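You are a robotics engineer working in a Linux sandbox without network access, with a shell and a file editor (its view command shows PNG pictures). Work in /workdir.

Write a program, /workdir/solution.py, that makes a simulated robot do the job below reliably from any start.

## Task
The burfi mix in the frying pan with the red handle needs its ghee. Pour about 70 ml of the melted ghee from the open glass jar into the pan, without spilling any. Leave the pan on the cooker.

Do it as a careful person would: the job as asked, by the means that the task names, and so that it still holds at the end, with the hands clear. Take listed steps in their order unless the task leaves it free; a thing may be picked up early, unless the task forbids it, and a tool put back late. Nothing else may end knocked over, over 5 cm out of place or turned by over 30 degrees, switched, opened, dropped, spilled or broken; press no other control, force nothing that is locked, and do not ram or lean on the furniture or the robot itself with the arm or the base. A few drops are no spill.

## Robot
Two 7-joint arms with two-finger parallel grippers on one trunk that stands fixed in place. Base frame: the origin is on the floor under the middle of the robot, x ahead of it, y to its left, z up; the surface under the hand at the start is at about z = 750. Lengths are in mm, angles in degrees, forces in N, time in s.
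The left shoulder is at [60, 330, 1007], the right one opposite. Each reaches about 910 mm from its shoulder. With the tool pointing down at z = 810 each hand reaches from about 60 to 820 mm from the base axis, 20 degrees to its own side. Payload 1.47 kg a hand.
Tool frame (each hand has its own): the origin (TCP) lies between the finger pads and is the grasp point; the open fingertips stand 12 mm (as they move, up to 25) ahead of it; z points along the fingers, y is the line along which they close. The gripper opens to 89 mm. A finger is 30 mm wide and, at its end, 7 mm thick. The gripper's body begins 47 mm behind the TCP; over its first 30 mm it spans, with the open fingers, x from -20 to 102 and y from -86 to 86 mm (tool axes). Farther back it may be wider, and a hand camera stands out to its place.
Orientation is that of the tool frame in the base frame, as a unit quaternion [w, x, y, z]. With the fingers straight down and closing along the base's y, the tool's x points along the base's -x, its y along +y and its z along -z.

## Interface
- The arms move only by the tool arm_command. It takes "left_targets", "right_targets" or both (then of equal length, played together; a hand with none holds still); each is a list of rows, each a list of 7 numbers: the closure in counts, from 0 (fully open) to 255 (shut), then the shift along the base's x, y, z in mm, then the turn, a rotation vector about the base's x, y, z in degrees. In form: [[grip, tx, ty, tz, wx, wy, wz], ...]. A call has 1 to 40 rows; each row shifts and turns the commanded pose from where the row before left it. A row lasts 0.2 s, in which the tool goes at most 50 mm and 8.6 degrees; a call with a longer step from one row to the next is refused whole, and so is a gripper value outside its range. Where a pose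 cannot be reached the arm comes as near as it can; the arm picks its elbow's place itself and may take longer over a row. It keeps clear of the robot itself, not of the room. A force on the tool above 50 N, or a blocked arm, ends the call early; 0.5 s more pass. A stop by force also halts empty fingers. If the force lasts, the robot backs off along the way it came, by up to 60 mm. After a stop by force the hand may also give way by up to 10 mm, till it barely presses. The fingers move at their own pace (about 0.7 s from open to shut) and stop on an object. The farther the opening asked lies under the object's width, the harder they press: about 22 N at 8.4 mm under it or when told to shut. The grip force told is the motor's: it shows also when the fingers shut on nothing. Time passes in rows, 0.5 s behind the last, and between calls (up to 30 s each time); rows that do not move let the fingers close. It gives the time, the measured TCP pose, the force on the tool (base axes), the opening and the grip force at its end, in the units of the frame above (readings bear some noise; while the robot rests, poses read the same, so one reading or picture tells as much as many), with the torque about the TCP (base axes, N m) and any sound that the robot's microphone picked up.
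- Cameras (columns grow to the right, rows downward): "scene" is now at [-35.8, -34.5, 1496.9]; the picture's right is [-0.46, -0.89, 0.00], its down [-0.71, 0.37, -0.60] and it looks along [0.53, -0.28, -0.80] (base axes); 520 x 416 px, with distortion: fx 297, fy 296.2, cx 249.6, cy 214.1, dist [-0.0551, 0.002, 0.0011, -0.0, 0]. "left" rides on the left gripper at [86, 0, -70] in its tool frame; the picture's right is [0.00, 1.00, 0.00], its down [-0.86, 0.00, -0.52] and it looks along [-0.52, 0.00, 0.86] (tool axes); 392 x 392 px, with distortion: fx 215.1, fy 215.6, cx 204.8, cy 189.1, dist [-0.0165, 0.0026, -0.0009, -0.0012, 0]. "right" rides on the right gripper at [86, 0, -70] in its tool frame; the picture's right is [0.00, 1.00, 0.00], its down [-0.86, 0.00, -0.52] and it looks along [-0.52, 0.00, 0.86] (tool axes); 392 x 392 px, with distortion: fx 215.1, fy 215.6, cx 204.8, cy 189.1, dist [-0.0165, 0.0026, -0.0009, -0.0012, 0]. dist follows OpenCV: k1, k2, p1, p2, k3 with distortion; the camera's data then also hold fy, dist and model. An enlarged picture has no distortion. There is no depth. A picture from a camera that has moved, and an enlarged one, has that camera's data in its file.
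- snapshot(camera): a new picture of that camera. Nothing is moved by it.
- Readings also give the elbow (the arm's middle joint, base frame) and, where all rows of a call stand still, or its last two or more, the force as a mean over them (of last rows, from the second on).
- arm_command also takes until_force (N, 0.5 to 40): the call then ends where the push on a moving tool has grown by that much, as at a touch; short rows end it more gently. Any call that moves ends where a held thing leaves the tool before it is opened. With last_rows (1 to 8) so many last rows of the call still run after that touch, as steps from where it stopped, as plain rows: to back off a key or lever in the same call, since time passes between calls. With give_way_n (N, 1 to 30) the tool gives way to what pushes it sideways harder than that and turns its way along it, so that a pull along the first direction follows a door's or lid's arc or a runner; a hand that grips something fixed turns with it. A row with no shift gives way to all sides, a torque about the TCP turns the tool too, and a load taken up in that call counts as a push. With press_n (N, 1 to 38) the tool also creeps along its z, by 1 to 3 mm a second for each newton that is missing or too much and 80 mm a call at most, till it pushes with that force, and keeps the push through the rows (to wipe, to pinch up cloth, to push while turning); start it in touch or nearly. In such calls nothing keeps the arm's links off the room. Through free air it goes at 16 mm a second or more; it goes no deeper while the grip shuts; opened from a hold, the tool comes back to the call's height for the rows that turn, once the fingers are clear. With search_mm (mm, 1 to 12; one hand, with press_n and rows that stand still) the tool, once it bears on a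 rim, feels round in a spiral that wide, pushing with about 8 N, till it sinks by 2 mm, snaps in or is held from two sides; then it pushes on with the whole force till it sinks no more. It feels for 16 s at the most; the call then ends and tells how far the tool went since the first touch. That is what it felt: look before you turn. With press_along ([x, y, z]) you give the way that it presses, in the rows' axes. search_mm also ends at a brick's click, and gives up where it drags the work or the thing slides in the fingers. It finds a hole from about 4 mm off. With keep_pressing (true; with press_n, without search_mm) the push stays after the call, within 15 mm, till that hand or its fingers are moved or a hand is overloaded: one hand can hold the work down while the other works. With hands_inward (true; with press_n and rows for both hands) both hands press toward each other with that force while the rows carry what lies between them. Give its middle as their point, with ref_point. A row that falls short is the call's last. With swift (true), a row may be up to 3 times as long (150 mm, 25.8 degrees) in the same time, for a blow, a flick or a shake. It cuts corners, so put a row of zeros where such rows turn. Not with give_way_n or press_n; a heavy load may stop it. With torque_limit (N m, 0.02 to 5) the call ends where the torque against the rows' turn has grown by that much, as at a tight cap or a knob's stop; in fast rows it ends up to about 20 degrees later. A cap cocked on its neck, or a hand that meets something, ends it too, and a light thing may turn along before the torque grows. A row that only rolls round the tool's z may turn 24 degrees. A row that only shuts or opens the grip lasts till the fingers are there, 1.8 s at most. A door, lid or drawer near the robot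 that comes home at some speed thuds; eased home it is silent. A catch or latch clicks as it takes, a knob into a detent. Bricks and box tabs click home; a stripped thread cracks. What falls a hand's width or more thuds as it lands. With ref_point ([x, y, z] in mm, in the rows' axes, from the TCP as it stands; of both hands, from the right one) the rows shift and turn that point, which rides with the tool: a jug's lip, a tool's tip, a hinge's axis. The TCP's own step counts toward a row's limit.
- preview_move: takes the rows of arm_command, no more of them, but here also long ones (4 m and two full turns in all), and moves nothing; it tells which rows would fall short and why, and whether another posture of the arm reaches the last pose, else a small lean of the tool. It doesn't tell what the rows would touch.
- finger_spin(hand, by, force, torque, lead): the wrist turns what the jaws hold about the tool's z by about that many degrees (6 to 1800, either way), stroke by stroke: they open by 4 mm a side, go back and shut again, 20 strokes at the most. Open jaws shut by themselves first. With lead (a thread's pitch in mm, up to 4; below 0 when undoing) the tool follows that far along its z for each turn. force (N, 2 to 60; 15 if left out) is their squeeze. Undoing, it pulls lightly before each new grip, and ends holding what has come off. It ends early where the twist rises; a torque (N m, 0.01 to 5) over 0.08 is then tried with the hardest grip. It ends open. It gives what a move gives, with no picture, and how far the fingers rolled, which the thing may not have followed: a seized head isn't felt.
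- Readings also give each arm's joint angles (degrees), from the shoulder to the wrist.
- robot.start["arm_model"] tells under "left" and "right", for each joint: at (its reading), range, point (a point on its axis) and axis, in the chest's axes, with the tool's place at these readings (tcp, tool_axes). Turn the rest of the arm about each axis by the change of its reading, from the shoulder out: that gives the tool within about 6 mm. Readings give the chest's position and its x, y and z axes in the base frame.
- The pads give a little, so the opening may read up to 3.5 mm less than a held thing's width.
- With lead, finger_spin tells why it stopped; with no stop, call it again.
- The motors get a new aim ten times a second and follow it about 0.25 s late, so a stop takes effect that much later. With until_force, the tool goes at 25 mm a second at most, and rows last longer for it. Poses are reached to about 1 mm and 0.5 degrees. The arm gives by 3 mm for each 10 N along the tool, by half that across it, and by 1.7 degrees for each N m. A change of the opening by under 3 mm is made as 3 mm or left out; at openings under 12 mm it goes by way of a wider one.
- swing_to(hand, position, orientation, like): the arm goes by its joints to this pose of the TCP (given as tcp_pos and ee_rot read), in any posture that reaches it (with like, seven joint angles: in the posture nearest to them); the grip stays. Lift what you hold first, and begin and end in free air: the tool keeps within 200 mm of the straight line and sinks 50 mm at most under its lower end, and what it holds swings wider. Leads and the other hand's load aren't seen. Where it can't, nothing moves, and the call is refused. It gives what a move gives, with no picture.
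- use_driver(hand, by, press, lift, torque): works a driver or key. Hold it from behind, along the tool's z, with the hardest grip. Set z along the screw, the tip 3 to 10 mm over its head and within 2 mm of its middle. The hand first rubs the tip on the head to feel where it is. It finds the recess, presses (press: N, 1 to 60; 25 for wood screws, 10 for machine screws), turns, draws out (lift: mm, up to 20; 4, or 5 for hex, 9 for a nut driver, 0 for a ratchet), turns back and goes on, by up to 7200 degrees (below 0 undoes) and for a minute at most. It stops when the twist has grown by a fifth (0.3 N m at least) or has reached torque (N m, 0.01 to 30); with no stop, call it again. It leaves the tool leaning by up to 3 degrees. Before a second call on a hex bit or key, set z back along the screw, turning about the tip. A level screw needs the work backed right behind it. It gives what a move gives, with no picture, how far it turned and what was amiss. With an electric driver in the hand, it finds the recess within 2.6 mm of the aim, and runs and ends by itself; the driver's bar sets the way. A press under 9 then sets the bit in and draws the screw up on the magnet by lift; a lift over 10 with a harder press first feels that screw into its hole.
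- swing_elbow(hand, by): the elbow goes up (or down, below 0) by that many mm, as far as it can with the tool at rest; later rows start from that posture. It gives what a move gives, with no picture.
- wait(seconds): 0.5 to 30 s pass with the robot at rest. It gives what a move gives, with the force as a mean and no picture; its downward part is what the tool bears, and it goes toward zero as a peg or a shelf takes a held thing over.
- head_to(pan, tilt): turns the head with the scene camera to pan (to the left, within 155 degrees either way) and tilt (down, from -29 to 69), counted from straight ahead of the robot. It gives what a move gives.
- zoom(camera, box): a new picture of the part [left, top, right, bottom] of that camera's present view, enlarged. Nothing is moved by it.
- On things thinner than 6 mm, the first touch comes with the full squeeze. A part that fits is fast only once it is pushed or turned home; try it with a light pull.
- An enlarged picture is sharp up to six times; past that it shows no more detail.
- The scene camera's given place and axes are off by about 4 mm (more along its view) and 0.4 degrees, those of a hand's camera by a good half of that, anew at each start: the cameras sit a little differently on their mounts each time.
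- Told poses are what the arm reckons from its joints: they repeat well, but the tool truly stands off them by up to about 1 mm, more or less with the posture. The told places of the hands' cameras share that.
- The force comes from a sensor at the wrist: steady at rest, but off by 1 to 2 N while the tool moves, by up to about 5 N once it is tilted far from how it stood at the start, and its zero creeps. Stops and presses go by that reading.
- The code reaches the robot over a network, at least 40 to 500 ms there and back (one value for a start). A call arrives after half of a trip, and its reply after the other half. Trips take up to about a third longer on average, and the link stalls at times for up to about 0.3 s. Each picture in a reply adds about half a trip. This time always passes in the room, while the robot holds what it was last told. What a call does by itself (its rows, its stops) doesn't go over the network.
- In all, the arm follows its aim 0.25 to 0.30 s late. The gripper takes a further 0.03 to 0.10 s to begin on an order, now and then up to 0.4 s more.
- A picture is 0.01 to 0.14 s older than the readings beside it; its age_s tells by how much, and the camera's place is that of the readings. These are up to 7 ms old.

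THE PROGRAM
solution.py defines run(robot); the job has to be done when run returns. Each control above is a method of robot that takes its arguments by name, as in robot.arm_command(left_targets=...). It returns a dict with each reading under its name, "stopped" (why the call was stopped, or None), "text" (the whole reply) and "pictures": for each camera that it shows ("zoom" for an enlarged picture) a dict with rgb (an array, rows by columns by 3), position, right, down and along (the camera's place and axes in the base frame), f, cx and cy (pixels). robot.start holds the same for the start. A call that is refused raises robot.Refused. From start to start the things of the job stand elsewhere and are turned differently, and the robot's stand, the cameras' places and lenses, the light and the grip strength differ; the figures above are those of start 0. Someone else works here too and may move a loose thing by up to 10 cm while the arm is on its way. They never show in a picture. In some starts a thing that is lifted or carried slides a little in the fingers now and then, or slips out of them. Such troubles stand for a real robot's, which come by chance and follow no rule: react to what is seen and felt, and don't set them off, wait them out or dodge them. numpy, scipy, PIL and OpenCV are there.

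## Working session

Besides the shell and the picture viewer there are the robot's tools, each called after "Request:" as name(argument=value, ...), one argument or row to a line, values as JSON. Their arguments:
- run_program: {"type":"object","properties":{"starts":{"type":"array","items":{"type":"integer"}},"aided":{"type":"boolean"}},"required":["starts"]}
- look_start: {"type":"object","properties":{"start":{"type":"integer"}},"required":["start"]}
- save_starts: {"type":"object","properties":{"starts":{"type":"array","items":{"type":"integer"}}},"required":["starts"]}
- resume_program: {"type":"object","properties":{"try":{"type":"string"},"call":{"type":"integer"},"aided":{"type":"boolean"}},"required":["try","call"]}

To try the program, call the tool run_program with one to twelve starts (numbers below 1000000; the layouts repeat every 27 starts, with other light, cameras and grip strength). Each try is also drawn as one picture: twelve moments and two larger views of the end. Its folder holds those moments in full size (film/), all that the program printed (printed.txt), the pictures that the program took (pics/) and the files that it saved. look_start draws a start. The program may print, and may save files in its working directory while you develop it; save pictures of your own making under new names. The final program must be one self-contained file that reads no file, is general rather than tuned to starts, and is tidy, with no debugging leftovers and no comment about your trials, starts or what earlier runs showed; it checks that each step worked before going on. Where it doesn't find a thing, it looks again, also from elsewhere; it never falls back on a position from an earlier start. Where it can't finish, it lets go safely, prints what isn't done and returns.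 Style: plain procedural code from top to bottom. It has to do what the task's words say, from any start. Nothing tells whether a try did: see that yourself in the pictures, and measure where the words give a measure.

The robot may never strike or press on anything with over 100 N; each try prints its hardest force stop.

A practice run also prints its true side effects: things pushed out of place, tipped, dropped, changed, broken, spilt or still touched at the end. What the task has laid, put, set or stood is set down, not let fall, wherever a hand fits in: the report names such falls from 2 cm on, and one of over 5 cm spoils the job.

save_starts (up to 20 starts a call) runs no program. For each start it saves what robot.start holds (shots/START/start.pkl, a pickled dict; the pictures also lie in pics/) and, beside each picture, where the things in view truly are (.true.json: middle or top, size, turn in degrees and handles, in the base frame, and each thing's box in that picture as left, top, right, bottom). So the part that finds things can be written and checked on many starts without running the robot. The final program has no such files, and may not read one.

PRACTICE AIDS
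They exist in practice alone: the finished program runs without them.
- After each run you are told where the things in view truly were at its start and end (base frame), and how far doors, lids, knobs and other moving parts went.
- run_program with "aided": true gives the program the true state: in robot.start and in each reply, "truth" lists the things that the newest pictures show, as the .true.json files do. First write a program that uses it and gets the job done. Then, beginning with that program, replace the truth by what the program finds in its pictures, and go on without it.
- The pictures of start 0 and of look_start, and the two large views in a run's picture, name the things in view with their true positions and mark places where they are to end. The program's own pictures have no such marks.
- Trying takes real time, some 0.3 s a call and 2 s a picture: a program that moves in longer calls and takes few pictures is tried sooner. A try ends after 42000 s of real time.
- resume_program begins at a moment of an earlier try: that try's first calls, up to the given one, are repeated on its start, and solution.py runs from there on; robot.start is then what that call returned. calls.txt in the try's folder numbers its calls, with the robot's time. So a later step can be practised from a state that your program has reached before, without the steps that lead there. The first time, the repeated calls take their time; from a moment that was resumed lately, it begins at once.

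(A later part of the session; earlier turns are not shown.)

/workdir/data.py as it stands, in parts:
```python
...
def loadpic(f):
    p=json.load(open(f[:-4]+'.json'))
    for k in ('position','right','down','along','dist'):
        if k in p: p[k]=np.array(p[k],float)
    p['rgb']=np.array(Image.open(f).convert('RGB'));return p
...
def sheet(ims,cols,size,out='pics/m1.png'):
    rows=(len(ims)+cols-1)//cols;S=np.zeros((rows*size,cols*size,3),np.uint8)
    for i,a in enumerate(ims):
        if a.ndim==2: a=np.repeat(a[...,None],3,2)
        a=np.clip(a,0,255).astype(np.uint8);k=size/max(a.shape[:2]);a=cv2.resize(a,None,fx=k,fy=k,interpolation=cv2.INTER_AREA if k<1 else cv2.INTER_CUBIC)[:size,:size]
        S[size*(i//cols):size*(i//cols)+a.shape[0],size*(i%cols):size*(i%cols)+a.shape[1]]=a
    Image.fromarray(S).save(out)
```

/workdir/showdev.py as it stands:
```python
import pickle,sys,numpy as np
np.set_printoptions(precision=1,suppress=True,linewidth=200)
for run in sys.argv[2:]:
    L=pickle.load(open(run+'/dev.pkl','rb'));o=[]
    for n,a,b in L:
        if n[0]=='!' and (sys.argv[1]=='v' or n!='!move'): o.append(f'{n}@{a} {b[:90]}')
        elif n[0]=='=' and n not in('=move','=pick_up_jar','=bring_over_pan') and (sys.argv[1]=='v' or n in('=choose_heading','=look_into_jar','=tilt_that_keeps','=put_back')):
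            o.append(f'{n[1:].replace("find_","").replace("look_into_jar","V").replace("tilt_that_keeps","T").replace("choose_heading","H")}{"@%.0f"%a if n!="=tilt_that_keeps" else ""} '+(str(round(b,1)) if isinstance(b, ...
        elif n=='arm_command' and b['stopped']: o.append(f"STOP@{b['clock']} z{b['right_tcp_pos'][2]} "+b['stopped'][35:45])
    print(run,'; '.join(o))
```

Request:
run_program(
  starts=[1021,1022,1024,1025,1026,1027,1028,1029,1030,1032,1033,1016],
)

```text
start 1021: the program ran to its end; ended at 73 s after 45 calls; force stops 0; side effects: none; picture: runs/035_start1021/film.png
truly, at the start (base frame, mm): ghee jar middle [326.0, 105.0, 799.0], turned 81.0 degrees; frying pan middle [471.0, -117.0, 854.0], turned 173.0 degrees; plus key middle [365.0, -48.0, 811.0], slid to -0.0 (shut 0.0, open 0.0); heat key middle [365.0, -252.0, 811.0], slid to -0.0 (shut 0.0, open 0.0); minus key middle [365.0, -25.0, 811.0], slid to -0.0 (shut 0.0, open 0.0); power key middle [365.0, -275.0, 811.0], slid to -0.0 (shut 0.0, open 0.0); induction cooker middle [532.0, -150.0, 781.0], turned 90.0 degrees; ghee jar lid middle [320.0, 210.0, 757.0], turned 90.0 degrees
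truly, at the end (base frame, mm): ghee jar middle [326.0, 105.0, 799.0], turned 81.0 degrees; frying pan middle [471.0, -117.0, 854.0], turned 173.0 degrees; ghee jar lid middle [320.0, 210.0, 757.0], turned 90.0 degrees; minus key middle [365.0, -25.0, 811.0], slid to -0.0 (shut 0.0, open 0.0); plus key middle [365.0, -48.0, 811.0], slid to -0.0 (shut 0.0, open 0.0); mixer jar lid middle [328.0, 325.0, 769.0], turned 90.0 degrees; wooden paddle middle [432.0, 313.0, 755.0], turned 90.0 degrees; speed knob middle [334.0, 427.0, 800.0], turned to 0.0 degrees (shut 0.0, open 120.0); mixer grinder middle [384.0, 513.0, 816.0], turned -30.0 degrees; burfi portion middle [517.0, 349.0, 771.0]; white plate middle [599.0, 155.0, 760.0], turned 90.0 degrees; induction cooker middle [532.0, -150.0, 781.0], turned 90.0 degrees; wooden board middle [575.0, 375.0, 756.0], turned 93.0 degrees; burfi portion middle [573.0, 408.0, 772.0]
truly, parts that move: plus key slides from 0 (shut) to 0 (open) mm: -0 at the start, -0 to -0 on the way, -0 at the end; heat key slides from 0 (shut) to 0 (open) mm: -0 at the start, -0 to -0 on the way, -0 at the end; minus key slides from 0 (shut) to 0 (open) mm: -0 at the start, -0 to -0 on the way, -0 at the end; power key slides from 0 (shut) to 0 (open) mm: -0 at the start, -0 to -0 on the way, -0 at the end; speed knob turns from 0 (shut) to 120 (open) degrees: 0 at the start, 0 to 0 on the way, 0 at the end
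Poured about 68 ml of ghee into the pan.

start 1022: the program ran to its end; ended at 73 s after 46 calls; force stops 0; side effects: none; picture: runs/035_start1022/film.png
truly, at the start (base frame, mm): ghee jar middle [413.0, 207.0, 799.0], turned 52.0 degrees; frying pan middle [509.0, -150.0, 854.0], turned -170.0 degrees; heat key middle [365.0, -202.0, 811.0], slid to -0.0 (shut 0.0, open 0.0); plus key middle [364.0, 2.0, 811.0], slid to -0.0 (shut 0.0, open 0.0); power key middle [365.0, -225.0, 811.0], slid to -0.0 (shut 0.0, open 0.0); minus key middle [364.0, 25.0, 811.0], slid to -0.0 (shut 0.0, open 0.0); induction cooker middle [532.0, -100.0, 781.0], turned 90.0 degrees; ghee jar lid middle [320.0, 260.0, 757.0], turned 90.0 degrees; ghee lump middle [512.0, -322.0, 763.0]; mixer jar lid middle [328.0, 375.0, 769.0], turned 90.0 degrees; wooden paddle middle [432.0, 363.0, 755.0], turned 90.0 degrees; polythene sheet middle [573.0, -317.0, 764.0], its own corners [[635.0, -359.0, 771.0], [563.0, -244.0, 776.0], [565.0, -257.0, 777.0], [618.0, -358.0, 797.0]], 44% lying open
truly, at the end (base frame, mm): ghee jar middle [413.0, 201.0, 799.0], turned 50.0 degrees; frying pan middle [509.0, -150.0, 854.0], turned -170.0 degrees; ghee jar lid middle [320.0, 260.0, 757.0], turned 90.0 degrees; minus key middle [364.0, 25.0, 811.0], slid to -0.0 (shut 0.0, open 0.0); wooden paddle middle [432.0, 363.0, 755.0], turned 90.0 degrees; plus key middle [364.0, 2.0, 811.0], slid to -0.0 (shut 0.0, open 0.0); mixer jar lid middle [328.0, 375.0, 769.0], turned 90.0 degrees; speed knob middle [334.0, 477.0, 800.0], turned to 0.0 degrees (shut 0.0, open 120.0); burfi portion middle [517.0, 399.0, 771.0]; white plate middle [599.0, 205.0, 760.0], turned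 90.0 degrees; mixer grinder middle [383.0, 563.0, 816.0], turned -30.0 degrees; wooden board middle [575.0, 425.0, 756.0], turned 93.0 degrees; burfi portion middle [573.0, 458.0, 772.0]; burfi portion middle [628.0, 409.0, 771.0]; induction cooker middle [532.0, -100.0, 781.0], turned 90.0 degrees; heat key middle [365.0, -202.0, 811.0], slid to -0.0 (shut 0.0, open 0.0)
truly, parts that move: heat key slides from 0 (shut) to 0 (open) mm: -0 at the start, -0 to -0 on the way, -0 at the end; plus key slides from 0 (shut) to 0 (open) mm: -0 at the start, -0 to -0 on the way, -0 at the end; power key slides from 0 (shut) to 0 (open) mm: -0 at the start, -0 to -0 on the way, -0 at the end; minus key slides from 0 (shut) to 0 (open) mm: -0 at the start, -0 to -0 on the way, -0 at the end; speed knob turns from 0 (shut) to 120 (open) degrees: 0 at the start, 0 to 0 on the way, 0 at the end
Poured about 75 ml of ghee into the pan.

start 1024: the program ran to its end; ended at 60 s after 45 calls; force stops 0; side effects: none; picture: runs/035_start1024/film.png
truly, at the start (base frame, mm): ghee jar middle [338.0, 76.0, 799.0], turned -122.0 degrees; frying pan middle [639.0, -155.0, 854.0], turned 163.0 degrees; minus key middle [415.0, -25.0, 811.0], slid to -0.0 (shut 0.0, open 0.0); plus key middle [415.0, -48.0, 811.0], slid to -0.0 (shut 0.0, open 0.0); heat key middle [415.0, -252.0, 811.0], slid to -0.0 (shut 0.0, open 0.0); ghee jar lid middle [370.0, 210.0, 757.0], turned 90.0 degrees; power key middle [415.0, -275.0, 811.0], slid to -0.0 (shut 0.0, open 0.0); mixer jar lid middle [378.0, 325.0, 769.0], turned 90.0 degrees; wooden paddle middle [482.0, 313.0, 755.0], turned 90.0 degrees; speed knob middle [384.0, 427.0, 800.0], turned to 0.0 degrees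 (shut 0.0, open 120.0); induction cooker middle [582.0, -150.0, 781.0], turned 90.0 degrees
truly, at the end (base frame, mm): ghee jar middle [339.0, 72.0, 799.0], turned -115.0 degrees; frying pan middle [639.0, -155.0, 854.0], turned 163.0 degrees; minus key middle [415.0, -25.0, 811.0], slid to -0.0 (shut 0.0, open 0.0); plus key middle [415.0, -48.0, 811.0], slid to -0.0 (shut 0.0, open 0.0); ghee jar lid middle [370.0, 210.0, 757.0], turned 90.0 degrees; mixer jar lid middle [378.0, 325.0, 769.0], turned 90.0 degrees; wooden paddle middle [482.0, 313.0, 755.0], turned 90.0 degrees; mixer grinder middle [434.0, 513.0, 816.0], turned -30.0 degrees; speed knob middle [384.0, 427.0, 800.0], turned to 0.0 degrees (shut 0.0, open 120.0); induction cooker middle [582.0, -150.0, 781.0], turned 90.0 degrees; white plate middle [649.0, 155.0, 760.0], turned 90.0 degrees; burfi portion middle [567.0, 349.0, 771.0]
truly, parts that move: minus key slides from 0 (shut) to 0 (open) mm: -0 at the start, -0 to -0 on the way, -0 at the end; plus key slides from 0 (shut) to 0 (open) mm: -0 at the start, -0 to -0 on the way, -0 at the end; heat key slides from 0 (shut) to 0 (open) mm: -0 at the start, -0 to -0 on the way, -0 at the end; power key slides from 0 (shut) to 0 (open) mm: -0 at the start, -0 to -0 on the way, -0 at the end; speed knob turns from 0 (shut) to 120 (open) degrees: 0 at the start, 0 to 0 on the way, 0 at the end
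Poured about 78 ml of ghee into the pan.

start 1025: the program ran to its end; ended at 71 s after 52 calls; force stops 0; side effects: none; picture: runs/035_start1025/film.png
truly, at the start (base frame, mm): ghee jar middle [419.0, 68.0, 799.0], turned -7.0 degrees; frying pan middle [526.0, -203.0, 854.0], turned -64.0 degrees; plus key middle [415.0, -98.0, 811.0], slid to -0.0 (shut 0.0, open 0.0); heat key middle [415.0, -302.0, 811.0], slid to -0.0 (shut 0.0, open 0.0); minus key middle [415.0, -75.0, 811.0], slid to -0.0 (shut 0.0, open 0.0); power key middle [415.0, -325.0, 811.0], slid to -0.0 (shut 0.0, open 0.0); ghee jar lid middle [370.0, 160.0, 757.0], turned 90.0 degrees; mixer jar lid middle [378.0, 275.0, 769.0], turned 90.0 degrees; wooden paddle middle [482.0, 263.0, 755.0], turned 90.0 degrees; speed knob middle [384.0, 377.0, 800.0], turned to 0.0 degrees (shut 0.0, open 120.0); induction cooker middle [582.0, -200.0, 781.0], turned 90.0 degrees; burfi portion middle [567.0, 299.0, 771.0]; mixer grinder middle [434.0, 463.0, 816.0], turned -30.0 degrees
truly, at the end (base frame, mm): ghee jar middle [437.0, 67.0, 799.0], turned 4.0 degrees; frying pan middle [526.0, -203.0, 854.0], turned -64.0 degrees; ghee jar lid middle [370.0, 160.0, 757.0], turned 90.0 degrees; minus key middle [415.0, -75.0, 811.0], slid to -0.0 (shut 0.0, open 0.0); plus key middle [415.0, -98.0, 811.0], slid to -0.0 (shut 0.0, open 0.0); mixer jar lid middle [378.0, 275.0, 769.0], turned 90.0 degrees; wooden paddle middle [482.0, 263.0, 755.0], turned 90.0 degrees; speed knob middle [384.0, 377.0, 800.0], turned to 0.0 degrees (shut 0.0, open 120.0); white plate middle [649.0, 105.0, 760.0], turned 90.0 degrees; burfi portion middle [567.0, 299.0, 771.0]; mixer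 grinder middle [434.0, 463.0, 816.0], turned -30.0 degrees; induction cooker middle [582.0, -200.0, 781.0], turned 90.0 degrees; wooden board middle [625.0, 325.0, 756.0], turned 93.0 degrees; burfi portion middle [623.0, 358.0, 772.0]; burfi portion middle [678.0, 309.0, 771.0]
truly, parts that move: plus key slides from 0 (shut) to 0 (open) mm: -0 at the start, -0 to -0 on the way, -0 at the end; heat key slides from 0 (shut) to 0 (open) mm: -0 at the start, -0 to -0 on the way, -0 at the end; minus key slides from 0 (shut) to 0 (open) mm: -0 at the start, -0 to -0 on the way, -0 at the end; power key slides from 0 (shut) to 0 (open) mm: -0 at the start, -0 to -0 on the way, -0 at the end; speed knob turns from 0 (shut) to 120 (open) degrees: 0 at the start, 0 to 0 on the way, 0 at the end
Poured about 66 ml of ghee into the pan.

start 1026: the program ran to its end; ended at 56 s after 48 calls; force stops 0; side effects: none; picture: runs/035_start1026/film.png
truly, at the start (base frame, mm): ghee jar middle [290.0, -57.0, 799.0], turned -170.0 degrees; frying pan middle [607.0, -217.0, 854.0], turned -3.0 degrees; heat key middle [365.0, -302.0, 811.0], slid to -0.0 (shut 0.0, open 0.0); power key middle [365.0, -325.0, 811.0], slid to -0.0 (shut 0.0, open 0.0); minus key middle [365.0, -75.0, 811.0], slid to -0.0 (shut 0.0, open 0.0); plus key middle [365.0, -98.0, 811.0], slid to -0.0 (shut 0.0, open 0.0); induction cooker middle [532.0, -200.0, 781.0], turned 90.0 degrees; ghee jar lid middle [320.0, 160.0, 757.0], turned 90.0 degrees; ghee lump middle [512.0, -422.0, 763.0]; checked towel middle [355.0, -492.0, 754.0], its own corners [[412.0, -598.0, 751.0], [410.0, -374.0, 751.0], [291.0, -390.0, 763.0], [294.0, -609.0, 757.0]], 34% lying open;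 flowered plate middle [537.0, -441.0, 760.0], turned 90.0 degrees; polythene sheet middle [573.0, -417.0, 764.0], its own corners [[635.0, -459.0, 771.0], [563.0, -344.0, 776.0], [565.0, -357.0, 777.0], [618.0, -458.0, 797.0]], 44% lying open; white plate middle [599.0, 105.0, 760.0], turned 90.0 degrees
truly, at the end (base frame, mm): ghee jar middle [290.0, -59.0, 799.0], turned -171.0 degrees; frying pan middle [607.0, -217.0, 854.0], turned -3.0 degrees; minus key middle [365.0, -75.0, 811.0], slid to -0.0 (shut 0.0, open 0.0); plus key middle [365.0, -98.0, 811.0], slid to -0.0 (shut 0.0, open 0.0); ghee jar lid middle [320.0, 160.0, 757.0], turned 90.0 degrees; heat key middle [365.0, -302.0, 811.0], slid to -0.0 (shut 0.0, open 0.0); power key middle [365.0, -325.0, 811.0], slid to -0.0 (shut 0.0, open 0.0); mixer grinder middle [384.0, 463.0, 816.0], turned -30.0 degrees; induction cooker middle [532.0, -200.0, 781.0], turned 90.0 degrees; mixer jar lid middle [328.0, 275.0, 769.0], turned 90.0 degrees; speed knob middle [334.0, 377.0, 800.0], turned to 0.0 degrees (shut 0.0, open 120.0); wooden paddle middle [432.0, 263.0, 755.0], turned 90.0 degrees; white plate middle [599.0, 105.0, 760.0], turned 90.0 degrees
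truly, parts that move: heat key slides from 0 (shut) to 0 (open) mm: -0 at the start, -0 to -0 on the way, -0 at the end; power key slides from 0 (shut) to 0 (open) mm: -0 at the start, -0 to -0 on the way, -0 at the end; minus key slides from 0 (shut) to 0 (open) mm: -0 at the start, -0 to -0 on the way, -0 at the end; plus key slides from 0 (shut) to 0 (open) mm: -0 at the start, -0 to -0 on the way, -0 at the end; speed knob turns from 0 (shut) to 120 (open) degrees: 0 at the start, 0 to 0 on the way, 0 at the end
Poured about 69 ml of ghee into the pan.

start 1027: the program ran to its end; ended at 61 s after 45 calls; force stops 0; side effects: none; picture: runs/035_start1027/film.png
truly, at the start (base frame, mm): ghee jar middle [357.0, 80.0, 799.0], turned 87.0 degrees; frying pan middle [580.0, -208.0, 854.0], turned -108.0 degrees; plus key middle [365.0, -98.0, 811.0], slid to -0.0 (shut 0.0, open 0.0); minus key middle [365.0, -75.0, 811.0], slid to -0.0 (shut 0.0, open 0.0); heat key middle [365.0, -302.0, 811.0], slid to -0.0 (shut 0.0, open 0.0); power key middle [365.0, -325.0, 811.0], slid to -0.0 (shut 0.0, open 0.0); ghee jar lid middle [320.0, 160.0, 757.0], turned 90.0 degrees; induction cooker middle [532.0, -200.0, 781.0], turned 90.0 degrees; wooden paddle middle [432.0, 263.0, 755.0], turned 90.0 degrees; mixer jar lid middle [328.0, 275.0, 769.0], turned 90.0 degrees; speed knob middle [334.0, 377.0, 800.0], turned to 0.0 degrees (shut 0.0, open 120.0); burfi portion middle [517.0, 299.0, 771.0]
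truly, at the end (base frame, mm): ghee jar middle [359.0, 79.0, 799.0], turned 87.0 degrees; frying pan middle [580.0, -208.0, 854.0], turned -108.0 degrees; ghee jar lid middle [320.0, 160.0, 757.0], turned 90.0 degrees; minus key middle [365.0, -75.0, 811.0], slid to -0.0 (shut 0.0, open 0.0); plus key middle [365.0, -98.0, 811.0], slid to -0.0 (shut 0.0, open 0.0); mixer jar lid middle [328.0, 275.0, 769.0], turned 90.0 degrees; wooden paddle middle [432.0, 263.0, 755.0], turned 90.0 degrees; speed knob middle [334.0, 377.0, 800.0], turned to 0.0 degrees (shut 0.0, open 120.0); burfi portion middle [517.0, 299.0, 771.0]; white plate middle [599.0, 105.0, 760.0], turned 90.0 degrees; mixer grinder middle [384.0, 463.0, 816.0], turned -30.0 degrees; induction cooker middle [532.0, -200.0, 781.0], turned 90.0 degrees; wooden board middle [575.0, 325.0, 756.0], turned 93.0 degrees; burfi portion middle [573.0, 358.0, 772.0]; burfi portion middle [628.0, 309.0, 771.0]
truly, parts that move: plus key slides from 0 (shut) to 0 (open) mm: -0 at the start, -0 to -0 on the way, -0 at the end; minus key slides from 0 (shut) to 0 (open) mm: -0 at the start, -0 to -0 on the way, -0 at the end; heat key slides from 0 (shut) to 0 (open) mm: -0 at the start, -0 to -0 on the way, -0 at the end; power key slides from 0 (shut) to 0 (open) mm: -0 at the start, -0 to -0 on the way, -0 at the end; speed knob turns from 0 (shut) to 120 (open) degrees: 0 at the start, 0 to 0 on the way, 0 at the end
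Poured about 69 ml of ghee into the pan.

start 1028: the program ran to its end; ended at 55 s after 48 calls; force stops 0; side effects: none; picture: runs/035_start1028/film.png
truly, at the start (base frame, mm): ghee jar middle [310.0, 24.0, 799.0], turned -52.0 degrees; frying pan middle [593.0, -198.0, 854.0], turned -62.0 degrees; minus key middle [365.0, -75.0, 811.0], slid to -0.0 (shut 0.0, open 0.0); plus key middle [365.0, -98.0, 811.0], slid to -0.0 (shut 0.0, open 0.0); ghee jar lid middle [320.0, 160.0, 757.0], turned 90.0 degrees; wooden paddle middle [432.0, 262.0, 755.0], turned 90.0 degrees; mixer jar lid middle [328.0, 275.0, 769.0], turned 90.0 degrees; heat key middle [365.0, -302.0, 811.0], slid to -0.0 (shut 0.0, open 0.0); power key middle [365.0, -325.0, 811.0], slid to -0.0 (shut 0.0, open 0.0); white plate middle [599.0, 105.0, 760.0], turned 90.0 degrees; burfi portion middle [518.0, 299.0, 771.0]; speed knob middle [334.0, 377.0, 800.0], turned to 0.0 degrees (shut 0.0, open 120.0); induction cooker middle [532.0, -200.0, 781.0], turned 90.0 degrees
truly, at the end (base frame, mm): ghee jar middle [313.0, 28.0, 799.0], turned -50.0 degrees; frying pan middle [593.0, -198.0, 854.0], turned -62.0 degrees; ghee jar lid middle [320.0, 160.0, 757.0], turned 90.0 degrees; minus key middle [365.0, -75.0, 811.0], slid to -0.0 (shut 0.0, open 0.0); plus key middle [365.0, -98.0, 811.0], slid to -0.0 (shut 0.0, open 0.0); mixer jar lid middle [328.0, 275.0, 769.0], turned 90.0 degrees; wooden paddle middle [432.0, 262.0, 755.0], turned 90.0 degrees; mixer grinder middle [384.0, 463.0, 816.0], turned -30.0 degrees; speed knob middle [334.0, 377.0, 800.0], turned to 0.0 degrees (shut 0.0, open 120.0); white plate middle [599.0, 105.0, 760.0], turned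 90.0 degrees; burfi portion middle [518.0, 299.0, 771.0]; heat key middle [365.0, -302.0, 811.0], slid to -0.0 (shut 0.0, open 0.0); induction cooker middle [532.0, -200.0, 781.0], turned 90.0 degrees; power key middle [365.0, -325.0, 811.0], slid to -0.0 (shut 0.0, open 0.0)
truly, parts that move: minus key slides from 0 (shut) to 0 (open) mm: -0 at the start, -0 to -0 on the way, -0 at the end; plus key slides from 0 (shut) to 0 (open) mm: -0 at the start, -0 to -0 on the way, -0 at the end; heat key slides from 0 (shut) to 0 (open) mm: -0 at the start, -0 to -0 on the way, -0 at the end; power key slides from 0 (shut) to 0 (open) mm: -0 at the start, -0 to -0 on the way, -0 at the end; speed knob turns from 0 (shut) to 120 (open) degrees: 0 at the start, 0 to 0 on the way, 0 at the end
Poured about 71 ml of ghee into the pan.

start 1029: the program ran to its end; ended at 58 s after 45 calls; force stops 0; side effects: none; picture: runs/035_start1029/film.png
truly, at the start (base frame, mm): ghee jar middle [326.0, 23.0, 799.0], turned -57.0 degrees; frying pan middle [564.0, -191.0, 854.0], turned 3.0 degrees; heat key middle [365.0, -302.0, 811.0], slid to -0.0 (shut 0.0, open 0.0); power key middle [365.0, -325.0, 811.0], slid to -0.0 (shut 0.0, open 0.0); minus key middle [365.0, -75.0, 811.0], slid to -0.0 (shut 0.0, open 0.0); plus key middle [365.0, -98.0, 811.0], slid to -0.0 (shut 0.0, open 0.0); white plate middle [599.0, 105.0, 760.0], turned 90.0 degrees; induction cooker middle [532.0, -200.0, 781.0], turned 90.0 degrees; ghee jar lid middle [320.0, 160.0, 757.0], turned 90.0 degrees; wooden paddle middle [432.0, 263.0, 755.0], turned 90.0 degrees; ghee lump middle [512.0, -422.0, 763.0]; burfi portion middle [517.0, 299.0, 771.0]; mixer jar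 lid middle [328.0, 275.0, 769.0], turned 90.0 degrees; checked towel middle [355.0, -492.0, 754.0], its own corners [[412.0, -598.0, 751.0], [410.0, -374.0, 751.0], [291.0, -390.0, 763.0], [294.0, -609.0, 757.0]], 34% lying open; flowered plate middle [537.0, -441.0, 760.0], turned 90.0 degrees; polythene sheet middle [573.0, -417.0, 764.0], its own corners [[635.0, -459.0, 771.0], [563.0, -344.0, 776.0], [565.0, -357.0, 777.0], [618.0, -458.0, 797.0]], 44% lying open
truly, at the end (base frame, mm): ghee jar middle [331.0, 21.0, 799.0], turned -70.0 degrees; frying pan middle [564.0, -191.0, 854.0], turned 3.0 degrees; minus key middle [365.0, -75.0, 811.0], slid to -0.0 (shut 0.0, open 0.0); plus key middle [365.0, -98.0, 811.0], slid to -0.0 (shut 0.0, open 0.0); ghee jar lid middle [320.0, 160.0, 757.0], turned 90.0 degrees; mixer jar lid middle [328.0, 275.0, 769.0], turned 90.0 degrees; wooden paddle middle [432.0, 263.0, 755.0], turned 90.0 degrees; mixer grinder middle [384.0, 463.0, 816.0], turned -30.0 degrees; speed knob middle [334.0, 377.0, 800.0], turned to 0.0 degrees (shut 0.0, open 120.0); white plate middle [599.0, 105.0, 760.0], turned 90.0 degrees; heat key middle [365.0, -302.0, 811.0], slid to -0.0 (shut 0.0, open 0.0); induction cooker middle [532.0, -200.0, 781.0], turned 90.0 degrees; burfi portion middle [517.0, 299.0, 771.0]; power key middle [365.0, -325.0, 811.0], slid to -0.0 (shut 0.0, open 0.0); wooden board middle [575.0, 325.0, 756.0], turned 93.0 degrees
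truly, parts that move: heat key slides from 0 (shut) to 0 (open) mm: -0 at the start, -0 to -0 on the way, -0 at the end; power key slides from 0 (shut) to 0 (open) mm: -0 at the start, -0 to -0 on the way, -0 at the end; minus key slides from 0 (shut) to 0 (open) mm: -0 at the start, -0 to -0 on the way, -0 at the end; plus key slides from 0 (shut) to 0 (open) mm: -0 at the start, -0 to -0 on the way, -0 at the end; speed knob turns from 0 (shut) to 120 (open) degrees: 0 at the start, 0 to 0 on the way, 0 at the end
Poured about 75 ml of ghee into the pan.

start 1030: the program ran to its end; ended at 64 s after 45 calls; force stops 0; side effects: none; picture: runs/035_start1030/film.png
truly, at the start (base frame, mm): ghee jar middle [333.0, 65.0, 799.0], turned -23.0 degrees; frying pan middle [573.0, -199.0, 854.0], turned -30.0 degrees; heat key middle [365.0, -302.0, 811.0], slid to -0.0 (shut 0.0, open 0.0); plus key middle [365.0, -98.0, 811.0], slid to -0.0 (shut 0.0, open 0.0); power key middle [365.0, -325.0, 811.0], slid to -0.0 (shut 0.0, open 0.0); minus key middle [365.0, -75.0, 811.0], slid to -0.0 (shut 0.0, open 0.0); ghee jar lid middle [320.0, 160.0, 757.0], turned 90.0 degrees; wooden paddle middle [432.0, 262.0, 755.0], turned 90.0 degrees; mixer jar lid middle [328.0, 275.0, 769.0], turned 90.0 degrees; induction cooker middle [532.0, -200.0, 781.0], turned 90.0 degrees
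truly, at the end (base frame, mm): ghee jar middle [337.0, 63.0, 799.0], turned -25.0 degrees; frying pan middle [573.0, -199.0, 854.0], turned -29.0 degrees; ghee jar lid middle [320.0, 160.0, 757.0], turned 90.0 degrees; minus key middle [365.0, -75.0, 811.0], slid to -0.0 (shut 0.0, open 0.0); plus key middle [365.0, -98.0, 811.0], slid to -0.0 (shut 0.0, open 0.0); mixer jar lid middle [328.0, 275.0, 769.0], turned 90.0 degrees; wooden paddle middle [432.0, 262.0, 755.0], turned 90.0 degrees; speed knob middle [334.0, 377.0, 800.0], turned to 0.0 degrees (shut 0.0, open 120.0); mixer grinder middle [384.0, 463.0, 816.0], turned -30.0 degrees; white plate middle [599.0, 105.0, 760.0], turned 90.0 degrees; burfi portion middle [518.0, 299.0, 771.0]; induction cooker middle [532.0, -200.0, 781.0], turned 90.0 degrees; wooden board middle [575.0, 325.0, 756.0], turned 93.0 degrees; burfi portion middle [573.0, 357.0, 772.0]; burfi portion middle [628.0, 308.0, 771.0]
truly, parts that move: heat key slides from 0 (shut) to 0 (open) mm: -0 at the start, -0 to -0 on the way, -0 at the end; plus key slides from 0 (shut) to 0 (open) mm: -0 at the start, -0 to -0 on the way, -0 at the end; power key slides from 0 (shut) to 0 (open) mm: -0 at the start, -0 to -0 on the way, -0 at the end; minus key slides from 0 (shut) to 0 (open) mm: -0 at the start, -0 to -0 on the way, -0 at the end; speed knob turns from 0 (shut) to 120 (open) degrees: 0 at the start, 0 to 0 on the way, 0 at the end
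Poured about 56 ml of ghee into the pan.

start 1032: the program ran to its end; ended at 68 s after 45 calls; force stops 0; side effects: none; picture: runs/035_start1032/film.png
truly, at the start (base frame, mm): ghee jar middle [368.0, 133.0, 799.0], turned 14.0 degrees; frying pan middle [573.0, -140.0, 854.0], turned 12.0 degrees; minus key middle [414.0, 25.0, 811.0], slid to -0.0 (shut 0.0, open 0.0); plus key middle [414.0, 2.0, 811.0], slid to -0.0 (shut 0.0, open 0.0); heat key middle [415.0, -202.0, 811.0], slid to -0.0 (shut 0.0, open 0.0); power key middle [415.0, -225.0, 811.0], slid to -0.0 (shut 0.0, open 0.0); ghee jar lid middle [370.0, 260.0, 757.0], turned 90.0 degrees; mixer jar lid middle [378.0, 375.0, 769.0], turned 90.0 degrees; wooden paddle middle [482.0, 363.0, 755.0], turned 90.0 degrees
truly, at the end (base frame, mm): ghee jar middle [368.0, 133.0, 799.0], turned 14.0 degrees; frying pan middle [573.0, -140.0, 854.0], turned 12.0 degrees; minus key middle [414.0, 25.0, 811.0], slid to -0.0 (shut 0.0, open 0.0); ghee jar lid middle [370.0, 260.0, 757.0], turned 90.0 degrees; plus key middle [414.0, 2.0, 811.0], slid to -0.0 (shut 0.0, open 0.0); mixer jar lid middle [378.0, 375.0, 769.0], turned 90.0 degrees; wooden paddle middle [482.0, 363.0, 755.0], turned 90.0 degrees; speed knob middle [384.0, 477.0, 800.0], turned to 0.0 degrees (shut 0.0, open 120.0); mixer grinder middle [433.0, 563.0, 816.0], turned -30.0 degrees; white plate middle [649.0, 205.0, 760.0], turned 90.0 degrees; burfi portion middle [567.0, 399.0, 771.0]; heat key middle [415.0, -202.0, 811.0], slid to -0.0 (shut 0.0, open 0.0); induction cooker middle [582.0, -100.0, 781.0], turned 90.0 degrees; wooden board middle [625.0, 425.0, 756.0], turned 93.0 degrees
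truly, parts that move: minus key slides from 0 (shut) to 0 (open) mm: -0 at the start, -0 to -0 on the way, -0 at the end; plus key slides from 0 (shut) to 0 (open) mm: -0 at the start, -0 to -0 on the way, -0 at the end; heat key slides from 0 (shut) to 0 (open) mm: -0 at the start, -0 to -0 on the way, -0 at the end; power key slides from 0 (shut) to 0 (open) mm: -0 at the start, -0 to -0 on the way, -0 at the end; speed knob turns from 0 (shut) to 120 (open) degrees: 0 at the start, 0 to 0 on the way, 0 at the end
Poured about 74 ml of ghee into the pan.

start 1033: the program ran to its end; ended at 186 s after 108 calls; force stops 0; side effects: none; picture: runs/035_start1033/film.png
truly, at the start (base frame, mm): ghee jar middle [257.0, 103.0, 799.0], turned 169.0 degrees; frying pan middle [521.0, -142.0, 854.0], turned 142.0 degrees; minus key middle [315.0, -25.0, 811.0], slid to -0.0 (shut 0.0, open 0.0); plus key middle [315.0, -48.0, 811.0], slid to -0.0 (shut 0.0, open 0.0); heat key middle [315.0, -252.0, 811.0], slid to -0.0 (shut 0.0, open 0.0); power key middle [315.0, -275.0, 811.0], slid to -0.0 (shut 0.0, open 0.0); ghee jar lid middle [270.0, 210.0, 757.0], turned 90.0 degrees; white plate middle [549.0, 155.0, 760.0], turned 90.0 degrees; induction cooker middle [482.0, -150.0, 781.0], turned 90.0 degrees; wooden paddle middle [382.0, 313.0, 755.0], turned 90.0 degrees; mixer jar lid middle [278.0, 325.0, 769.0], turned 90.0 degrees; burfi portion middle [467.0, 349.0, 771.0]
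truly, at the end (base frame, mm): ghee jar middle [257.0, 103.0, 799.0], turned 169.0 degrees; frying pan middle [521.0, -142.0, 854.0], turned 142.0 degrees; ghee jar lid middle [270.0, 210.0, 757.0], turned 90.0 degrees; minus key middle [315.0, -25.0, 811.0], slid to -0.0 (shut 0.0, open 0.0); plus key middle [315.0, -48.0, 811.0], slid to -0.0 (shut 0.0, open 0.0); mixer jar lid middle [278.0, 325.0, 769.0], turned 90.0 degrees; wooden paddle middle [382.0, 313.0, 755.0], turned 90.0 degrees; mixer grinder middle [334.0, 513.0, 816.0], turned -30.0 degrees; speed knob middle [284.0, 427.0, 800.0], turned to 0.0 degrees (shut 0.0, open 120.0); white plate middle [549.0, 155.0, 760.0], turned 90.0 degrees; burfi portion middle [467.0, 349.0, 771.0]; induction cooker middle [482.0, -150.0, 781.0], turned 90.0 degrees; burfi portion middle [523.0, 408.0, 772.0]
truly, parts that move: minus key slides from 0 (shut) to 0 (open) mm: -0 at the start, -0 to -0 on the way, -0 at the end; plus key slides from 0 (shut) to 0 (open) mm: -0 at the start, -0 to -0 on the way, -0 at the end; heat key slides from 0 (shut) to 0 (open) mm: -0 at the start, -0 to -0 on the way, -0 at the end; power key slides from 0 (shut) to 0 (open) mm: -0 at the start, -0 to -0 on the way, -0 at the end; speed knob turns from 0 (shut) to 120 (open) degrees: 0 at the start, 0 to 0 on the way, 0 at the end
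Not done: the dose of ghee is not in the pan for certain; the jar could not be taken.

start 1016: the program ran to its end; ended at 61 s after 45 calls; force stops 0; side effects: spilled 1 ml, and the words allow no drop; picture: runs/035_start1016/film.png
truly, at the start (base frame, mm): ghee jar middle [243.0, 121.0, 799.0], turned -127.0 degrees; frying pan middle [457.0, -119.0, 854.0], turned 82.0 degrees; minus key middle [314.0, 25.0, 811.0], slid to -0.0 (shut 0.0, open 0.0); plus key middle [314.0, 2.0, 811.0], slid to -0.0 (shut 0.0, open 0.0); heat key middle [315.0, -202.0, 811.0], slid to -0.0 (shut 0.0, open 0.0); power key middle [315.0, -225.0, 811.0], slid to -0.0 (shut 0.0, open 0.0); induction cooker middle [482.0, -100.0, 781.0], turned 90.0 degrees; ghee jar lid middle [270.0, 260.0, 757.0], turned 90.0 degrees; white plate middle [549.0, 205.0, 760.0], turned 90.0 degrees; ghee lump middle [462.0, -322.0, 763.0]; wooden paddle middle [382.0, 363.0, 755.0], turned 90.0 degrees
truly, at the end (base frame, mm): ghee jar middle [242.0, 119.0, 799.0], turned -130.0 degrees; frying pan middle [460.0, -128.0, 854.0], turned 82.0 degrees; minus key middle [314.0, 25.0, 811.0], slid to -0.0 (shut 0.0, open 0.0); plus key middle [314.0, 2.0, 811.0], slid to -0.0 (shut 0.0, open 0.0); ghee jar lid middle [270.0, 260.0, 757.0], turned 90.0 degrees; mixer jar lid middle [278.0, 375.0, 769.0], turned 90.0 degrees; mixer grinder middle [333.0, 563.0, 816.0], turned -30.0 degrees; wooden paddle middle [382.0, 363.0, 755.0], turned 90.0 degrees; speed knob middle [284.0, 477.0, 800.0], turned to 0.0 degrees (shut 0.0, open 120.0); heat key middle [315.0, -202.0, 811.0], slid to -0.0 (shut 0.0, open 0.0); power key middle [315.0, -225.0, 811.0], slid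 to -0.0 (shut 0.0, open 0.0); induction cooker middle [482.0, -100.0, 781.0], turned 90.0 degrees; white plate middle [549.0, 205.0, 760.0], turned 90.0 degrees; burfi portion middle [467.0, 399.0, 771.0]; burfi portion middle [523.0, 458.0, 772.0]; wooden board middle [525.0, 425.0, 756.0], turned 93.0 degrees
truly, parts that move: minus key slides from 0 (shut) to 0 (open) mm: -0 at the start, -0 to -0 on the way, -0 at the end; plus key slides from 0 (shut) to 0 (open) mm: -0 at the start, -0 to -0 on the way, -0 at the end; heat key slides from 0 (shut) to 0 (open) mm: -0 at the start, -0 to -0 on the way, -0 at the end; power key slides from 0 (shut) to 0 (open) mm: -0 at the start, -0 to -0 on the way, -0 at the end; speed knob turns from 0 (shut) to 120 (open) degrees: 0 at the start, 0 to 0 on the way, 0 at the end
Poured about 68 ml of ghee into the pan.
```

```bash
cd /workdir && python3 showdev.py s runs/035_start*; python3 showdev.py v runs/035_start1033 | cut -c1-3000; python3 slide.py 035_start1030 035_start1024 035_start1022 035_start1025 035_start1029 035_start1016
```

```text
runs/035_start1016 H@9 5; V@31 111.4; V@32 112.1; V@34 111.7; T 71.0; T 86.0; V@47 44.0; STOP@55.7 z807.7  force on ; put_back@61 None
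runs/035_start1021 H@10 -15; V@36 108.8; V@38 110.9; V@41 107.2; T 71.5; T 86.7; V@56 40.5; STOP@65.2 z805.8  force on ; put_back@72 None
runs/035_start1022 H@10 -5; V@36 118.9; V@38 118.5; V@41 119.1; T 69.6; T 84.2; V@56 43.6; STOP@65.7 z806.5  force on ; put_back@72 None
runs/035_start1024 H@9 -10; V@30 106.0; V@32 109.4; V@34 106.2; T 71.9; T 87.1; V@47 28.8; STOP@55.1 z810.5  force on ; put_back@60 None
runs/035_start1025 H@18 -15; V@40 96.2; V@41 96.6; V@43 94.3; T 74.2; T 90.3; V@58 29.2; STOP@65.7 z820.4 force on t; put_back@71 None
runs/035_start1026 H@9 -15; V@28 114.7; V@30 114.8; V@31 114.3; T 70.4; T 85.3; V@44 46.1; STOP@51.7 z805.8  force on ; put_back@56 None
runs/035_start1027 H@9 -10; V@30 103.0; V@32 103.9; V@34 104.4; T 72.6; T 88.0; V@47 34.6; STOP@55.6 z806.2  force on ; put_back@61 None
runs/035_start1028 H@9 -25; V@28 102.7; V@29 101.6; V@30 103.3; T 72.8; T 88.3; V@44 31.2; STOP@50.7 z806.2  force on ; put_back@55 None
runs/035_start1029 H@9 -25; V@29 112.4; V@31 110.6; V@32 111.9; T 71.0; T 86.0; V@46 37.0; STOP@53.0 z815.2 force on t; put_back@58 None
runs/035_start1030 H@10 -10; V@32 122.4; V@34 122.7; V@36 122.8; T 68.9; T 83.4; V@50 66.8; STOP@58.1 z818.1 force on t; put_back@64 None
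runs/035_start1032 H@10 -20; V@34 112.4; V@36 112.7; V@38 112.8; T 70.8; T 85.7; V@53 38.6; STOP@61.6 z806.2  force on ; put_back@68 None
runs/035_start1033 H@11 0; H@31 0; H@53 0; H@76 0; H@98 0; H@121 0; H@143 0; H@166 0; !pick_up_jar@186.0 the jar could not be taken
runs/035_start1033 pan@4 [ 560.5 -175.5  857. ]; jar@4 [252.4  96.2 833. ]; H@11 0; jar@14 [256.3 103.4 833. ]; jar@19 [254.3 103.4 833. ]; jar@23 None; jar@31 [252.4  96.2 833. ]; H@31 0; jar@35 [256.2 103.4 833. ]; jar@40 [253.5 103.8 833. ]; jar@45 None; jar@53 [252.4  96.2 833. ]; H@53 0; jar@58 [256.3 103.2 833. ]; jar@63 [254.3 103.2 833. ]; jar@68 None; jar@76 [252.2  96.3 833. ]; H@76 0; jar@81 [256.4 103.2 833. ]; jar@86 [254.5 103.4 833. ]; jar@90 None; jar@98 [252.4  96.2 833. ]; H@98 0; jar@103 [256.2 103.2 833. ]; jar@108 [253.7 103.6 833. ]; jar@112 None; jar@121 [252.4  96.2 833. ]; H@121 0; jar@126 [256.4 103.1 833. ]; jar@131 [254.4 103.4 833. ]; jar@135 None; jar@143 [252.4  96.2 833. ]; H@143 0; jar@147 [256.3 103.3 833. ]; jar@152 [253.5 103.6 833. ]; jar@157 None; jar@166 [252.3  96.3 833. ]; H@166 0; jar@170 [256.5 103.5 833. ]; jar@176 [254.4 103.3 833. ]; jar@180 None; !pick_up_jar@186.0 the jar could not be taken
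035_start1030 jar[328.8  69. ]; jar[333.6  65.1]; jar[331.6  65. ]; jar[333.6  64.7]; 23s z806 o65.7 g28; RING fwd8.2 side0.3 up24.5; 27s z1018 o65.7 g28; 31s z1020 o65.7 g28; 32s z1021 o65.7 g28; RING fwd8.8 side-1.3 up24.5; LEAN -1.3/-0.4 d40.0; 34s z1020 o65.7 g28; RING fwd9.5 side-0.9 up25.0; LEAN -1.4/0.2 d39.9; 36s z1020 o65.7 g28; RING fwd8.6 side-1.1 up24.7; LEAN -1.2/-0.3 d39.9; 44s z920 o65.1 g27; 45s z920 o65.1 g27; 50s z1020 o65.1 g28; RING fwd6.9 side-1.2 up20.3; LEAN -5.8/-0.1 d57.6; 52s z1020 o65.1 g27; 56s z850 o65.7 g28; 58s z818 o65.7 g27; RING fwd4.0 side0.1 up14.6; 60s z818 o65.7 g28; jar[337.7  63.4] 

035_start1024 jar[334.9  77.6]; jar[333.8  74. ]; jar[332.7  74.4]; jar[333.8  73.7]; 21s z807 o67.2 g28; RING fwd7.2 side3.6 up24.5; 25s z1018 o67.2 g28; 29s z1020 o66.0 g25; 30s z1021 o66.0 g24; RING fwd8.3 side2.4 up23.0; LEAN -1.4/0.0 d45.3; 32s z1021 o66.0 g25; RING fwd8.6 side2.4 up24.0; LEAN -0.3/0.1 d44.2; 34s z1022 o66.0 g25; RING fwd9.2 side2.7 up23.3; LEAN -1.3/0.1 d45.2; 41s z923 o66.0 g25; 42s z923 o66.0 g25; 47s z1022 o66.0 g25; RING fwd8.4 side2.4 up22.4; LEAN 0.6/-0.4 d70.1; 48s z1021 o66.0 g25; 52s z849 o65.5 g24; 55s z810 o65.5 g24; RING fwd9.6 side3.6 up21.5; 57s z811 o65.5 g23; jar[335.3  69.8] 

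035_start1022 jar[408.6 203.1]; jar[414.5 203.2]; jar[413.7 203.2]; jar[414.8 203. ]; 26s z806 o67.3 g28; RING fwd7.1 side4.0 up24.3; 31s z1017 o67.3 g28; 34s z1021 o67.3 g28; 36s z1021 o67.3 g28; RING fwd7.0 side1.8 up24.5; LEAN -0.4/0.3 d41.1; 38s z1020 o67.3 g28; RING fwd6.9 side1.8 up24.4; LEAN -0.8/-0.2 d41.3; 41s z1020 o67.3 g27; RING fwd7.0 side2.0 up24.4; LEAN -0.7/-0.2 d41.1; 50s z919 o67.3 g28; 52s z919 o67.3 g28; 56s z1022 o67.3 g28; RING fwd6.9 side2.1 up23.4; LEAN -0.5/-0.2 d65.3; 59s z1021 o67.3 g28; 63s z848 o67.3 g28; 66s z806 o67.3 g28; RING fwd7.2 side3.9 up24.0; 68s z806 o67.3 g27; jar[415.  197.9] 

035_start1025 jar[422.3  70.4]; jar[418.3  71.6]; jar[417.2  71.3]; jar[417.4  71.3]; 31s z806 o66.3 g28; RING fwd5.3 side-2.3 up27.3; 35s z1018 o66.0 g26; 38s z1017 o65.3 g25; 40s z1018 o65.3 g26; RING fwd5.0 side-1.4 up25.4; LEAN -2.4/-0.1 d48.4; 41s z1019 o65.3 g25; RING fwd5.0 side-1.6 up25.6; LEAN -1.6/-0.1 d48.3; 43s z1020 o65.5 g26; RING fwd6.2 side-1.7 up23.3; LEAN -3.9/-0.4 d48.9; 52s z924 o65.5 g25; 53s z924 o65.5 g25; 58s z1022 o65.5 g25; RING fwd5.6 side-1.1 up23.2; LEAN -4.4/-0.4 d69.7; 60s z1022 o65.5 g24; 63s z851 o65.5 g26; 66s z820 o65.5 g25; RING fwd7.8 side-2.6 up17.5; 67s z820 o65.5 g25; jar[436.2  70. ] 

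035_start1029 jar[328.5  25.2]; jar[326.4  23.2]; jar[325.1  23.9]; jar[326.1  23.1]; 22s z806 o67.6 g28; RING fwd7.2 side-0.1 up23.2; 26s z1018 o66.8 g26; 28s z1021 o66.8 g26; 29s z1022 o66.8 g26; RING fwd2.5 side-0.4 up20.0; LEAN -0.1/-0.1 d43.2; 31s z1025 o66.8 g25; RING fwd2.2 side-0.6 up19.9; LEAN -0.9/-0.3 d43.8; 32s z1026 o66.8 g26; RING fwd1.9 side-0.1 up19.9; LEAN -0.2/-0.0 d43.4; 40s z914 o65.7 g23; 41s z914 o65.7 g23; 46s z1026 o65.3 g27; RING fwd1.9 side-0.7 up18.6; LEAN -2.7/-0.7 d67.4; 47s z1025 o65.3 g27; 50s z851 o65.3 g28; 53s z815 o65.3 g28; RING fwd2.0 side-0.2 up15.8; 54s z815 o65.3 g28; jar[331.   21.4] 

035_start1016 jar[247.7 124.5]; jar[244.4 121. ]; jar[244.7 120.8]; jar[243.4 120.4]; 22s z806 o66.1 g28; RING fwd3.2 side1.4 up29.3; 26s z1018 o66.1 g28; 30s z1016 o65.2 g26; 31s z1015 o65.2 g26; RING fwd4.9 side0.7 up27.9; LEAN -2.1/0.5 d43.5; 32s z1018 o65.2 g26; RING fwd4.3 side0.3 up27.7; LEAN -1.1/0.4 d43.3; 34s z1017 o65.2 g26; RING fwd4.5 side0.8 up27.7; LEAN -1.6/0.1 d43.4; 41s z917 o65.2 g26; 42s z917 o65.2 g27; 47s z1018 o65.2 g26; RING fwd4.1 side1.1 up27.8; LEAN -0.8/0.2 d65.2; 49s z1018 o65.2 g26; 53s z848 o65.2 g26; 56s z808 o65.2 g26; RING fwd3.4 side1.2 up27.8; 57s z808 o65.2 g26; jar[243.5 119. ] 
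```

```bash
cd /workdir && ls runs/035_start1033/pics | grep png | head -12; python3 - <<'E'
from data import *
fs=sorted(glob.glob('runs/035_start1033/pics/*_right.png'))[1:4]
print(fs)
sheet([loadpic(f)['rgb'] for f in fs],3,500)
E
```

```text
000_left.png
000_right.png
000_scene.png
002_scene.png
003_scene.png
004_zoom.png
009_right.png
012_right.png
014_right.png
021_scene.png
022_zoom.png
025_right.png
['runs/035_start1033/pics/009_right.png', 'runs/035_start1033/pics/012_right.png', 'runs/035_start1033/pics/014_right.png']
```

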